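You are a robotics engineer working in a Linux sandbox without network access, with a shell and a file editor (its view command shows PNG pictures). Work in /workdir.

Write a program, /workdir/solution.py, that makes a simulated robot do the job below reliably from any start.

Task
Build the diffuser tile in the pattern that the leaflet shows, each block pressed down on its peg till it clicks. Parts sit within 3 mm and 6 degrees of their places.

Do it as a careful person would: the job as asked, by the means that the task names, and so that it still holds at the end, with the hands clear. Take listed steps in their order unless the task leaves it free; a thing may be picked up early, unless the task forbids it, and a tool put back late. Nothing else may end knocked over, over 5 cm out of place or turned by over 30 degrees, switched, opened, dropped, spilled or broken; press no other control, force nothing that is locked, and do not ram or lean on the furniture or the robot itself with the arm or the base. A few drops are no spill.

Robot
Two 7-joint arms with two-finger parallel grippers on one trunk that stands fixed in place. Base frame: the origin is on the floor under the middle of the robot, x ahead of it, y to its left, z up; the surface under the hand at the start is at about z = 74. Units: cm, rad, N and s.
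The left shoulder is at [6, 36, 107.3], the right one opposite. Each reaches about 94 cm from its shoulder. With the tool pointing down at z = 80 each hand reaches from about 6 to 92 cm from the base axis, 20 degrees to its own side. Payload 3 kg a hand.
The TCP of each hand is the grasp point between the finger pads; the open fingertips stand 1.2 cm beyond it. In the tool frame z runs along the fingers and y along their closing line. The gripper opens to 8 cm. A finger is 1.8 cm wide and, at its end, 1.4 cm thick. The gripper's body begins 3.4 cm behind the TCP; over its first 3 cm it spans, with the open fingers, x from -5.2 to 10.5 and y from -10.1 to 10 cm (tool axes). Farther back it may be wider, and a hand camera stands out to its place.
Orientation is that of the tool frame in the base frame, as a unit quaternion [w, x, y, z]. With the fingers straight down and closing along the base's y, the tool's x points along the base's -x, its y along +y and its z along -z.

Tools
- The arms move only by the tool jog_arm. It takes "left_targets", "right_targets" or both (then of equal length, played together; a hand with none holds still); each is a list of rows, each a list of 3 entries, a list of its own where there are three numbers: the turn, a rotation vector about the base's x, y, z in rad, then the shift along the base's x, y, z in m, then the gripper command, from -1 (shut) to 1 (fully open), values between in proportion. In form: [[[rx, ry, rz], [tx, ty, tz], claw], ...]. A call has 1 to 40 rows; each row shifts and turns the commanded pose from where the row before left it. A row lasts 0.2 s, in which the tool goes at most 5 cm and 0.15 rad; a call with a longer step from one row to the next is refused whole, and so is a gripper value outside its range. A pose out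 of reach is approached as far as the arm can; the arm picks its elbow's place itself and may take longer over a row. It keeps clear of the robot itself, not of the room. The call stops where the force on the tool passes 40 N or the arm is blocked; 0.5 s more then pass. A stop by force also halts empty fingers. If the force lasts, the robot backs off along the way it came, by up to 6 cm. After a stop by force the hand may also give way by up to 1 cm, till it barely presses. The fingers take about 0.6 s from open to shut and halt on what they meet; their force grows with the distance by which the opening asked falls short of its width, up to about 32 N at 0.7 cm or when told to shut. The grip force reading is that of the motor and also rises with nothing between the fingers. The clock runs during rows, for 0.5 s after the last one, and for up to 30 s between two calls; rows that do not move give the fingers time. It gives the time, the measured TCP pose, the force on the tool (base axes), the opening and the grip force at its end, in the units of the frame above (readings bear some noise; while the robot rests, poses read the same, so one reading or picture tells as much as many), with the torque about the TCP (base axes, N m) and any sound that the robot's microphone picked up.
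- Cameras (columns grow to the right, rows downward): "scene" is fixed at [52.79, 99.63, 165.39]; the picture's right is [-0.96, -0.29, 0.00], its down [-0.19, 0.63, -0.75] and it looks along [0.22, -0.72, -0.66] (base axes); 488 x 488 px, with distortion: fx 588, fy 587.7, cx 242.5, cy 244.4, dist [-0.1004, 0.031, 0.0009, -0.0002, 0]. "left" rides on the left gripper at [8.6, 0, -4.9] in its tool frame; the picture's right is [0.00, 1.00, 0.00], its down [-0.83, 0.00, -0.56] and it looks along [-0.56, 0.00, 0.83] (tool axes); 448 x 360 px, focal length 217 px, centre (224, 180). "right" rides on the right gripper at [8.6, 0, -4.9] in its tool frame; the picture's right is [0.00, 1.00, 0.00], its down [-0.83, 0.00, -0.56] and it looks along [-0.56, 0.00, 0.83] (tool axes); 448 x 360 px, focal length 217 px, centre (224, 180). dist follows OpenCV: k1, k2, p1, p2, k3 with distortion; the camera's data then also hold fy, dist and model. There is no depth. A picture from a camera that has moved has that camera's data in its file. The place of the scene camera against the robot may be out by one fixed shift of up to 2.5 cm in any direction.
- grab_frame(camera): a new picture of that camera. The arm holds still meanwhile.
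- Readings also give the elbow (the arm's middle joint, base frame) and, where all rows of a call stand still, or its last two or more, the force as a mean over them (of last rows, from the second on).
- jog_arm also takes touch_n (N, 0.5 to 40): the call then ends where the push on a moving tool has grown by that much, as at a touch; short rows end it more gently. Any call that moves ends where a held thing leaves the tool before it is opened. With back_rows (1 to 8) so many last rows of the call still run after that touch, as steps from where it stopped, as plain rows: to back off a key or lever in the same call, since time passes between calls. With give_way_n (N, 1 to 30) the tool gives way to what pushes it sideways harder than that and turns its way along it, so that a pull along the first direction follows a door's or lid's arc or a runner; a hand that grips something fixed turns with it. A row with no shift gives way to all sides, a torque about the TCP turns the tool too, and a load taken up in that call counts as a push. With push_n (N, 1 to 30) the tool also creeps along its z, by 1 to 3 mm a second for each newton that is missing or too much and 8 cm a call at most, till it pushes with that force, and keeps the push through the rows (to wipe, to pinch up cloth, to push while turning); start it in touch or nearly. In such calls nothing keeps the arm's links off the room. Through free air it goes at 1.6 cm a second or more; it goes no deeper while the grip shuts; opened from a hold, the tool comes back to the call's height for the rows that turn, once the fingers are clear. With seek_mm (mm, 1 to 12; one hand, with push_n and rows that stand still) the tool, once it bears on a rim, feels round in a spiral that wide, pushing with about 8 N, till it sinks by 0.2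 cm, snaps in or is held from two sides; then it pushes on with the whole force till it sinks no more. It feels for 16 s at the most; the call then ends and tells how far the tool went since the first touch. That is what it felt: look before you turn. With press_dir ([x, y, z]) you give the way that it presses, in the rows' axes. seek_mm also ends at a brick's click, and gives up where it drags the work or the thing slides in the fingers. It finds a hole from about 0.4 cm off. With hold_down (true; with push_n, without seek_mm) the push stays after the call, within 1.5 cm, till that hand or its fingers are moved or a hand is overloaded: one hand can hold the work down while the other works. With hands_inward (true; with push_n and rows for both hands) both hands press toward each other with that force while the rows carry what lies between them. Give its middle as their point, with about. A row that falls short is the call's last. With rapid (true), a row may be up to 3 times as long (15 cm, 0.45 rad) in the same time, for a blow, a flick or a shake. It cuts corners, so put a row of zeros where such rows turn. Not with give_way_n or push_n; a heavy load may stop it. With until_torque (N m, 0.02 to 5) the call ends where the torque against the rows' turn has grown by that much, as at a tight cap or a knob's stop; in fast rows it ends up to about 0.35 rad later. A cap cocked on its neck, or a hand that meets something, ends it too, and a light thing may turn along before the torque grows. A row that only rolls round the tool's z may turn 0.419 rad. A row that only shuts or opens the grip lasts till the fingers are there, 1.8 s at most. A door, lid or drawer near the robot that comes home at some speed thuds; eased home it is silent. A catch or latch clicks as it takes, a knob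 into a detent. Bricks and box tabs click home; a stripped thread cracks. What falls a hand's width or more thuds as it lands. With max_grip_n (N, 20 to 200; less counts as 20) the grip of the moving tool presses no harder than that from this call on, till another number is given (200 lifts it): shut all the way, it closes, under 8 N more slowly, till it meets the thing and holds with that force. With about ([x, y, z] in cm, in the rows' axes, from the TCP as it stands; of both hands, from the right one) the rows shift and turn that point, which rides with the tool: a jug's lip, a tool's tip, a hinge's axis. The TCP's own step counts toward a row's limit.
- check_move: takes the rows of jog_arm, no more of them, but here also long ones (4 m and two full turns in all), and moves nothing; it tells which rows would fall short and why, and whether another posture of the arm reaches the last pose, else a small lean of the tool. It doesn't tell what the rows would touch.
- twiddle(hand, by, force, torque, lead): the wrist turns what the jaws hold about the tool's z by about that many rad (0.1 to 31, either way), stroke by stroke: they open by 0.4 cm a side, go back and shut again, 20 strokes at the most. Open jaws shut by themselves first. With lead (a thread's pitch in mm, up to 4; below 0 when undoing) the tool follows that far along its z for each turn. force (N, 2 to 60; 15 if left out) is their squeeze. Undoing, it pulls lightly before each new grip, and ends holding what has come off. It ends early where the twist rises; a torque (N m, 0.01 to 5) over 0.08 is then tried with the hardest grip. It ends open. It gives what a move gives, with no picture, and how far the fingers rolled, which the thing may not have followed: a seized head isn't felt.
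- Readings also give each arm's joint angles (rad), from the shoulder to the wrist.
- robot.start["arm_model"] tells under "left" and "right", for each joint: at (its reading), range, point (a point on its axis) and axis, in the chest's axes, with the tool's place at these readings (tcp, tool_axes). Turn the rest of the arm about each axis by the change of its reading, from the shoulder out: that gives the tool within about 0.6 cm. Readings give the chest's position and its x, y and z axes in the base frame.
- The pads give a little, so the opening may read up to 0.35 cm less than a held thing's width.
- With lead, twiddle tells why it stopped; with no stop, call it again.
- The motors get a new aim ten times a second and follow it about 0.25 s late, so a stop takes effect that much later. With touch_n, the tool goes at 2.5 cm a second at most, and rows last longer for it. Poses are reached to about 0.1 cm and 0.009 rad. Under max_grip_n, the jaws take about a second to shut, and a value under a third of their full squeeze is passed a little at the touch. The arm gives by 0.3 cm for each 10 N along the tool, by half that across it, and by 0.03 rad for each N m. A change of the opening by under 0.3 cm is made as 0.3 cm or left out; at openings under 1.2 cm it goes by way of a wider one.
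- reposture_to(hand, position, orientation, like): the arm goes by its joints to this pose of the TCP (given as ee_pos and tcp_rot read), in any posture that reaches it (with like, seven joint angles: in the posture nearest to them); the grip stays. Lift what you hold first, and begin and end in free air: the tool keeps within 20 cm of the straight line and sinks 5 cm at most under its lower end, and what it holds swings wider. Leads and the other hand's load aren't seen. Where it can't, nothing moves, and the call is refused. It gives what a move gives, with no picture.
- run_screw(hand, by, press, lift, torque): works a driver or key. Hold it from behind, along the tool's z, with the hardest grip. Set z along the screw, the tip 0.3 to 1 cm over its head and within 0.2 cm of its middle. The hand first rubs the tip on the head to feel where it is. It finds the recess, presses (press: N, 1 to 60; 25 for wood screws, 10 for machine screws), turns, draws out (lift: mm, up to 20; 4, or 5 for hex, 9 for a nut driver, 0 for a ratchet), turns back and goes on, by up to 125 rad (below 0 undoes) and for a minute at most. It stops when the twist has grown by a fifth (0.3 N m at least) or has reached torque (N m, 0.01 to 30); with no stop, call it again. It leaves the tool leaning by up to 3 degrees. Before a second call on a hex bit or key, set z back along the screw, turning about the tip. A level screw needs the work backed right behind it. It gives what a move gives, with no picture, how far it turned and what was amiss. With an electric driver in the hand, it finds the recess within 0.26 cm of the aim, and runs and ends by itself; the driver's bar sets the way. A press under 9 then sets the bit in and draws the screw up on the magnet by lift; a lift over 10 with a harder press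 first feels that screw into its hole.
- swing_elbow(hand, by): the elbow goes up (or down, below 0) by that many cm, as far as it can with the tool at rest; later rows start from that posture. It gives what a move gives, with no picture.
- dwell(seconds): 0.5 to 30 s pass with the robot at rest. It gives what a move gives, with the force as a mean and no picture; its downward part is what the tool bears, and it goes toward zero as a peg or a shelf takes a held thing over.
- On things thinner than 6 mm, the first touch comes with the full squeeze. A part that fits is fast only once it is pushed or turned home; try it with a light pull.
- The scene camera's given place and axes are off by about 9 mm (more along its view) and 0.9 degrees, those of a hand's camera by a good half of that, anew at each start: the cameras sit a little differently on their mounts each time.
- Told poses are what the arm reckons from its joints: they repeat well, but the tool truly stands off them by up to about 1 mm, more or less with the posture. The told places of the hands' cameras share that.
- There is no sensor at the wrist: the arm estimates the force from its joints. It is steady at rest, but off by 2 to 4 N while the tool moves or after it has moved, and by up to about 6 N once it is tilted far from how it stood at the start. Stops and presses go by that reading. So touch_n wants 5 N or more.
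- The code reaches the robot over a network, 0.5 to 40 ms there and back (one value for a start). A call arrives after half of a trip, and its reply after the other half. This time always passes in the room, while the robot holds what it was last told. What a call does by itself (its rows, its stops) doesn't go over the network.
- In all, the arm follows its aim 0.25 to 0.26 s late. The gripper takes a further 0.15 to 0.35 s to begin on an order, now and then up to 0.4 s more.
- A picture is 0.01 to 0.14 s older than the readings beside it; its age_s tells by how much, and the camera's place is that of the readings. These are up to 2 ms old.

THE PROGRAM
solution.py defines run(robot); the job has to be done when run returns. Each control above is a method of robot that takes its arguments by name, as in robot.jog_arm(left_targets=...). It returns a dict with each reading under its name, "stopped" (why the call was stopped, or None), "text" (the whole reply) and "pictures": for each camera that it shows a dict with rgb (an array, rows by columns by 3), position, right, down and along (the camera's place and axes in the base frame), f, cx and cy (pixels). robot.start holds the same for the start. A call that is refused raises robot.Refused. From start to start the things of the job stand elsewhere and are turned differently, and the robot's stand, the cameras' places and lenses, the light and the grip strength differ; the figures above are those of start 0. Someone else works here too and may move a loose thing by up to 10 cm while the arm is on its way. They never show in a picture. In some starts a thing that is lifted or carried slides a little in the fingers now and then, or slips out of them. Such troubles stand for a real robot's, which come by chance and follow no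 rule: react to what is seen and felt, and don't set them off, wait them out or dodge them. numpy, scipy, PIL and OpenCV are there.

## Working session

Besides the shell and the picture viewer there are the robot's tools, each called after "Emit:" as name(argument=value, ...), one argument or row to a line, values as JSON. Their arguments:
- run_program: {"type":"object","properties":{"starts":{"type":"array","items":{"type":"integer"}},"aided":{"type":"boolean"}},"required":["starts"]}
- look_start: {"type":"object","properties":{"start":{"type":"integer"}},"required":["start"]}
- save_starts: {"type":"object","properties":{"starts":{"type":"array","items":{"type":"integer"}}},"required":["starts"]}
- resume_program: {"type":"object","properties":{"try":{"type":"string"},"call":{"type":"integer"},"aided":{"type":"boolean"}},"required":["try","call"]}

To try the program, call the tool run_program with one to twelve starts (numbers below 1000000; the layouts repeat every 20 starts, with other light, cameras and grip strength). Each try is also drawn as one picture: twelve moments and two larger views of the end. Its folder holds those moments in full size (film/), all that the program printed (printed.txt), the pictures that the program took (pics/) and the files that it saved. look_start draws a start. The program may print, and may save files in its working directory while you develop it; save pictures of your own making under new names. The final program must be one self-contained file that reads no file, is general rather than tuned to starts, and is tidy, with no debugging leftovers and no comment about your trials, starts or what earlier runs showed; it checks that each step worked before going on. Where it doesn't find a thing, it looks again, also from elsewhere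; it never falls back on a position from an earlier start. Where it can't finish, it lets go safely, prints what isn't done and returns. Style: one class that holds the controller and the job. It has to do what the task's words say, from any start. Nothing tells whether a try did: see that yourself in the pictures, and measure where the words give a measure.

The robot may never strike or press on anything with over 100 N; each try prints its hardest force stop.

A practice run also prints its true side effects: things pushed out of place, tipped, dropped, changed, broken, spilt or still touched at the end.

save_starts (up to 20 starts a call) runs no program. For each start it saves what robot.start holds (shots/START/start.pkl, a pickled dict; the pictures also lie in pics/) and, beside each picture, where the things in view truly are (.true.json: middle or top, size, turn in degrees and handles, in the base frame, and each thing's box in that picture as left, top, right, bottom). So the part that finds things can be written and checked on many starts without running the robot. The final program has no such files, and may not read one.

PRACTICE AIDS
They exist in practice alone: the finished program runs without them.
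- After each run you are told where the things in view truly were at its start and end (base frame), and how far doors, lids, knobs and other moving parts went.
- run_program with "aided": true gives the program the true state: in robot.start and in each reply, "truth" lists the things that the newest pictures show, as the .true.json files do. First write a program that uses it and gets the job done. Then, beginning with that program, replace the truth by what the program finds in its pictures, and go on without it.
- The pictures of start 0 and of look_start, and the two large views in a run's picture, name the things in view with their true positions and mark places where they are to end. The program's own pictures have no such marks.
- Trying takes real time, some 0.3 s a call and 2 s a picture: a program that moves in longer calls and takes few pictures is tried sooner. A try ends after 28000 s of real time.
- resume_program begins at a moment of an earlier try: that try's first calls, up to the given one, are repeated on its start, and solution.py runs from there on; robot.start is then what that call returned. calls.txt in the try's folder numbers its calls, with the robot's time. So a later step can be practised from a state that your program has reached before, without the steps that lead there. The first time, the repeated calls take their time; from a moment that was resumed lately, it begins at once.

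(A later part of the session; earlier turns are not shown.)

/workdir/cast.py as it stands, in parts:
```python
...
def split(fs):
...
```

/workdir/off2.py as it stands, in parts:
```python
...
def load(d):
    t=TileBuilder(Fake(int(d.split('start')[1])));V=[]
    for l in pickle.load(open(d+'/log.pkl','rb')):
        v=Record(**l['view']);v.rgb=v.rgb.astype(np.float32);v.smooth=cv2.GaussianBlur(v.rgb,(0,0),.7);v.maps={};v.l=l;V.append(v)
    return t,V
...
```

View /workdir/runs/026_start84/film.png

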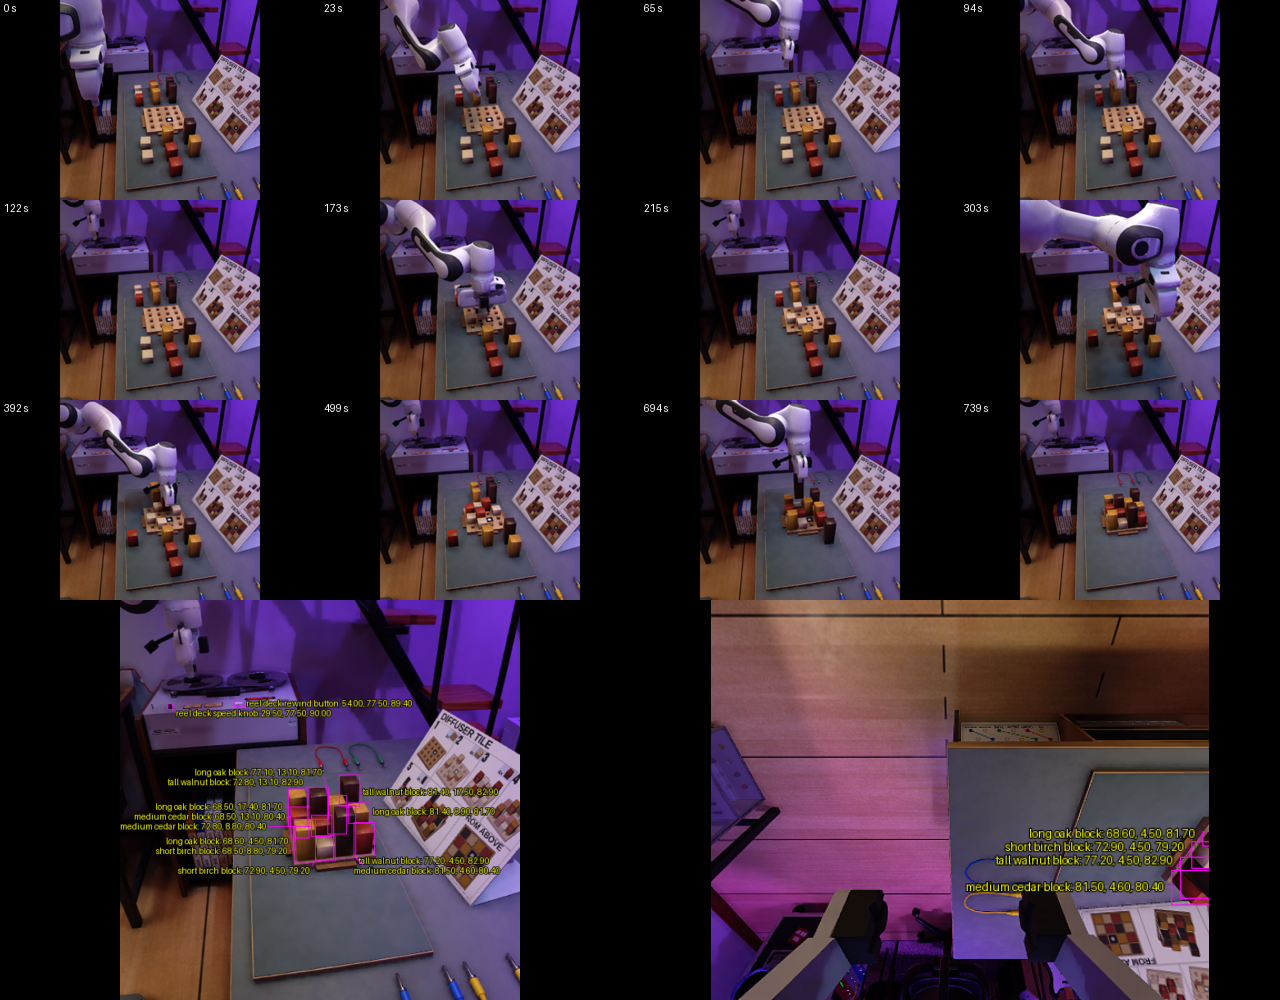

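```bash
cd /workdir && cat > chk.py <<'EOF'
import sys, glob, json, numpy as np, cv2
def tiles(run, x, y, z, n=12, name=''):
    out=[]
    for f in sorted(glob.glob(f'runs/{run}/pics/*.png')):
        if 'scene' in f: continue
        c=json.load(open(f[:-4]+'.json'))
        P=np.array([[x+a,y+b,z] for a,b in ((-2,-2),(2,-2),(2,2),(-2,2))])-c['position']
        d=P@c['along']
        if d.min()<5: continue
        uv=np.c_[P@c['right'],P@c['down']]/d[:,None]*c['f']+[c['cx'],c['cy']]
        m=uv.mean(0)
        if not(30<m[0]<418 and 30<m[1]<330): continue
        im=cv2.imread(f)
        s=4
        M=np.array([[s,0,120-s*m[0]],[0,s,120-s*m[1]]],float)
        t=cv2.warpAffine(im,M,(240,240),flags=cv2.INTER_CUBIC)
        t=np.clip(t*1.4,0,255).astype(np.uint8)
        cv2.polylines(t,[np.int32((uv-m)*s+120)],True,(0,255,0),1)
        cv2.putText(t,name+' '+f.split('/')[-1][:-4],(2,14),0,0.45,(255,255,255),1)
        out.append(t)
    out=out[-n:]
    while len(out)<n: out.append(np.zeros((240,240,3),np.uint8))
    return out
if __name__=='__main__':
    for nm,run,x,y,z in (('84b','026_start84',81.45,13.15,80.9),('90b','026_start90',68.55,8.85,80.9),('90c','026_start90',68.55,13.15,83.4),('91b','026_start91',68.55,8.85,80.9)):
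        t=tiles(run,x,y,z,24,nm)
        cv2.imwrite(f'v/h{nm}.png',np.vstack([np.hstack(t[k:k+6]) for k in range(0,24,6)]))
EOF
python chk.py
```

```text
(no output)
```

View /workdir/v/h84b.png

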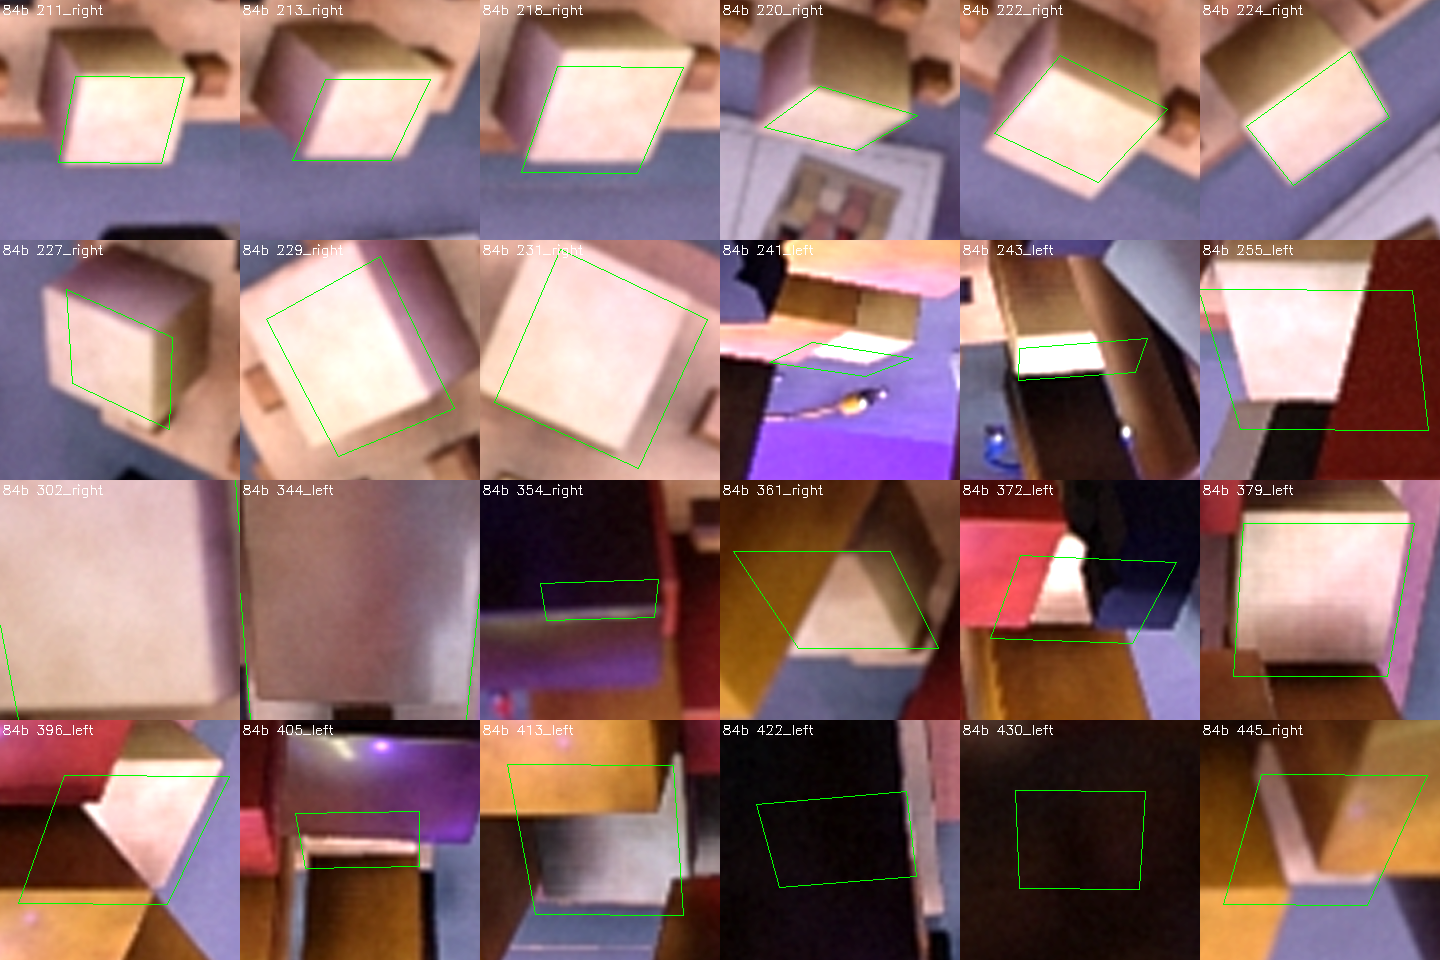

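View /workdir/v/h90b.png

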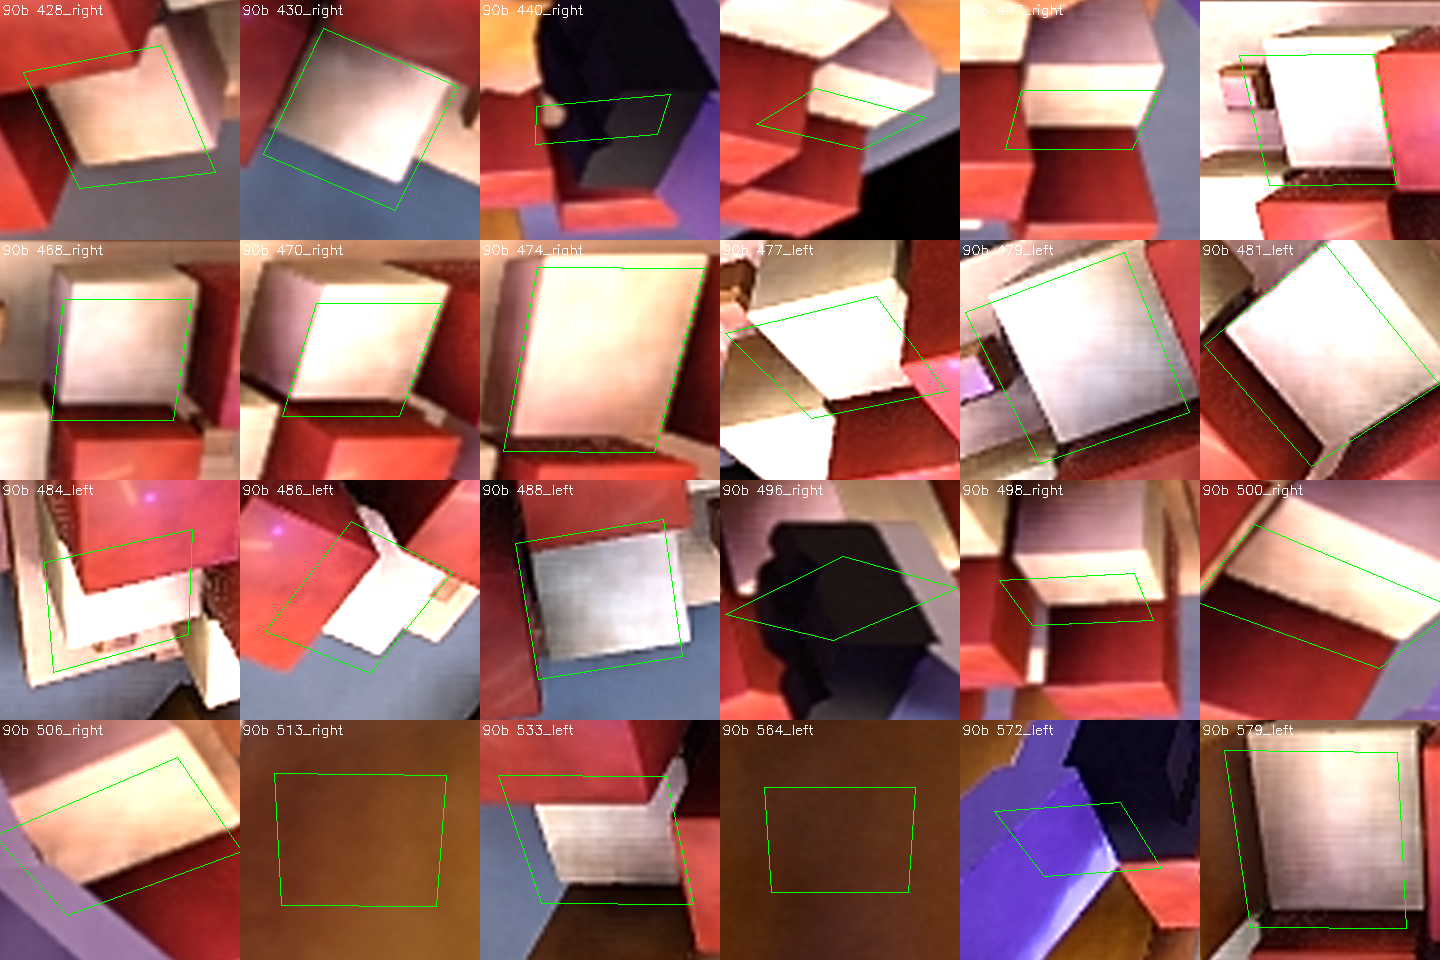

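View /workdir/v/h90c.png

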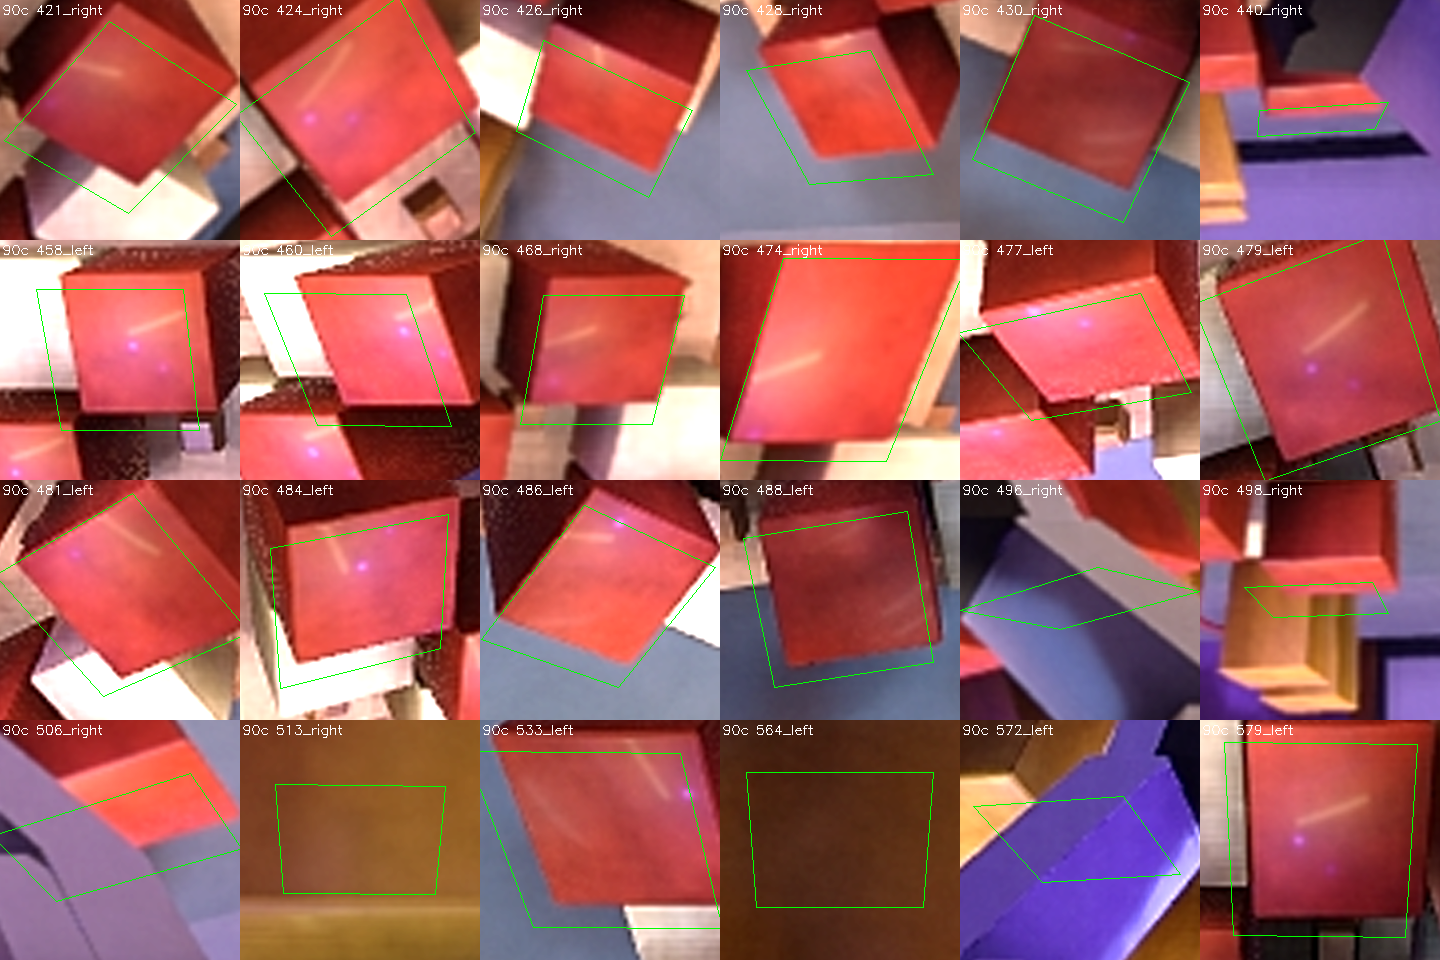

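View /workdir/v/h91b.png

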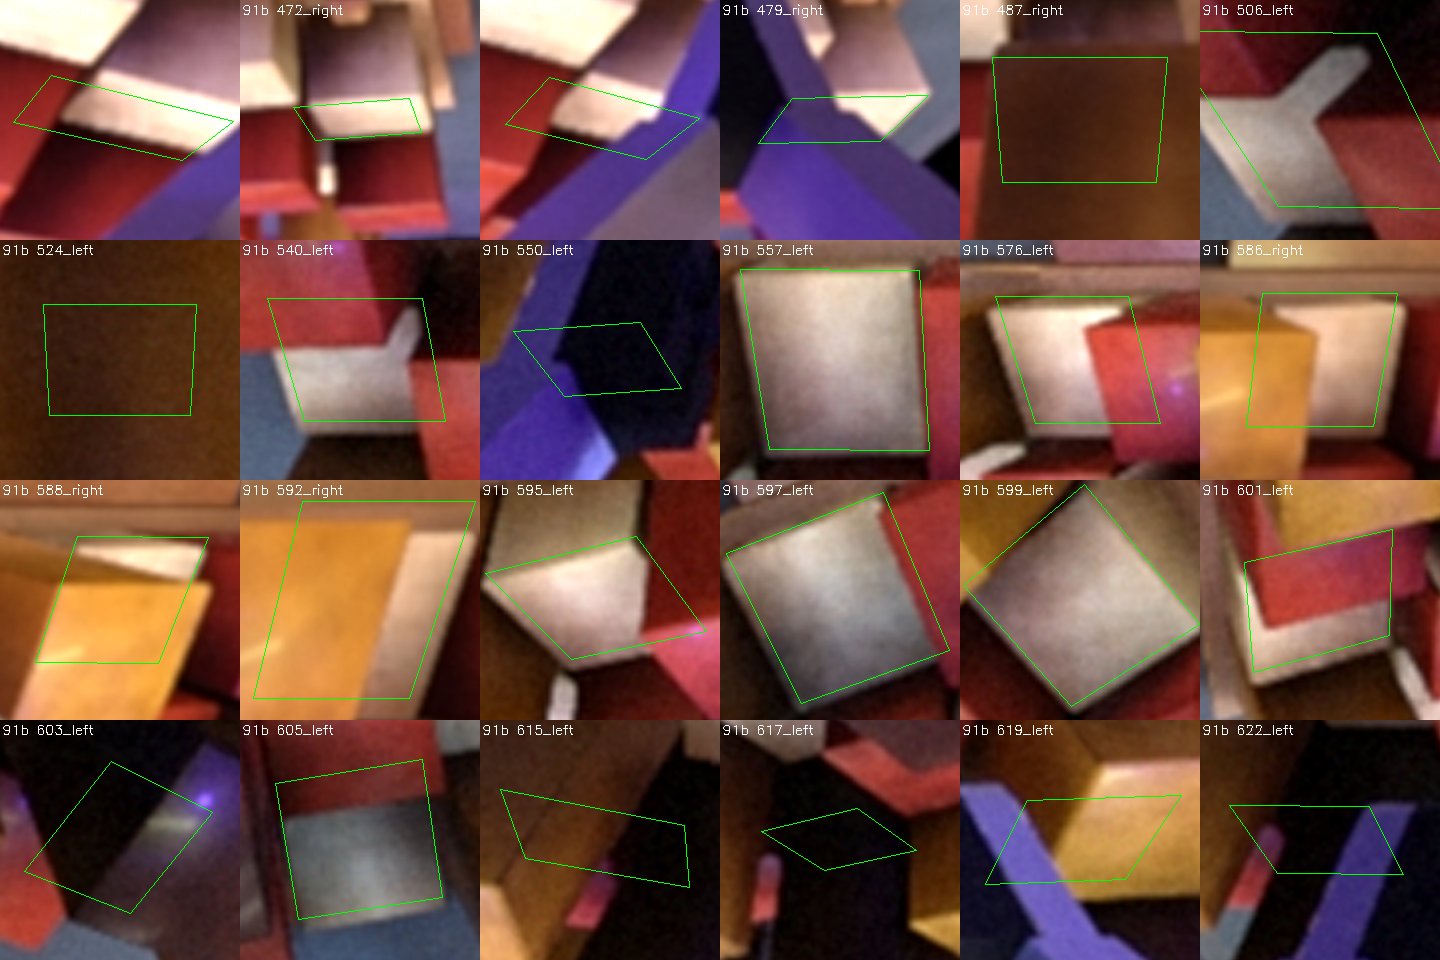

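```bash
cd /workdir && cat > chk2.py <<'EOF'
import json, numpy as np, cv2
out=[]
for n in ('468_right','458_left','479_left','430_right'):
    f=f'runs/026_start90/pics/{n}.png'; c=json.load(open(f[:-4]+'.json')); im=cv2.imread(f)
    def pr(P):
        P=np.array(P)-c['position']; return np.c_[P@c['right'],P@c['down']]/(P@c['along'])[:,None]*c['f']+[c['cx'],c['cy']]
    m=pr([[73,11,80]])[0]; s=3.6
    t=cv2.warpAffine(im,np.array([[s,0,330-s*m[0]],[0,s,280-s*m[1]]],float),(660,560),flags=cv2.INTER_CUBIC)
    for x in (68.55,72.85,77.15,81.45):
        for y in (4.55,8.85,13.15,17.45):
            for z,col,test in ((80.9,(0,255,0),lambda b:b[1]>100 and b[2]<1.5*b[1]),(83.4,(255,255,0),lambda b:b[2]>1.9*b[1] and b[2]>80)):
                uv=pr([[x+a,y+b,z] for a,b in ((-2,-2),(2,-2),(2,2),(-2,2))]); k=uv.mean(0).astype(int)
                if 0<=k[0]<448 and 0<=k[1]<360 and test(im[k[1],k[0]].astype(float)):
                    cv2.polylines(t,[np.int32((uv-m)*s+[330,280])],True,col,1)
    cv2.putText(t,n,(4,16),0,0.6,(255,255,255),1); out.append(t)
cv2.imwrite('v/h90all.png',np.vstack([np.hstack(out[:2]),np.hstack(out[2:])]))
EOF
python chk2.py; for s in 84 85 86 87 88 89 90 91 92 93; do echo $s $(grep -ci -E "snap|click" runs/026_start$s/calls.txt); done; sed -n 200,204p runs/026_start90/calls.txt | cut -c1-250; grep -n "silent" solution.py
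```

```text
84 0
85 0
86 0
87 0
88 0
89 0
90 0
91 0
92 0
93 0
200 346.4 s jog_arm
201 346.4 s grab_frame
202 347.9 s jog_arm
203 347.9 s grab_frame
204 349.6 s jog_arm
100:        self.silent = set()  # cells whose block is down, but was not heard to click
1681:            self.silent.add(cell)
1790:            if self.silent:
1791:                print(f"No click was heard from {len(self.silent)} of its blocks.")
```

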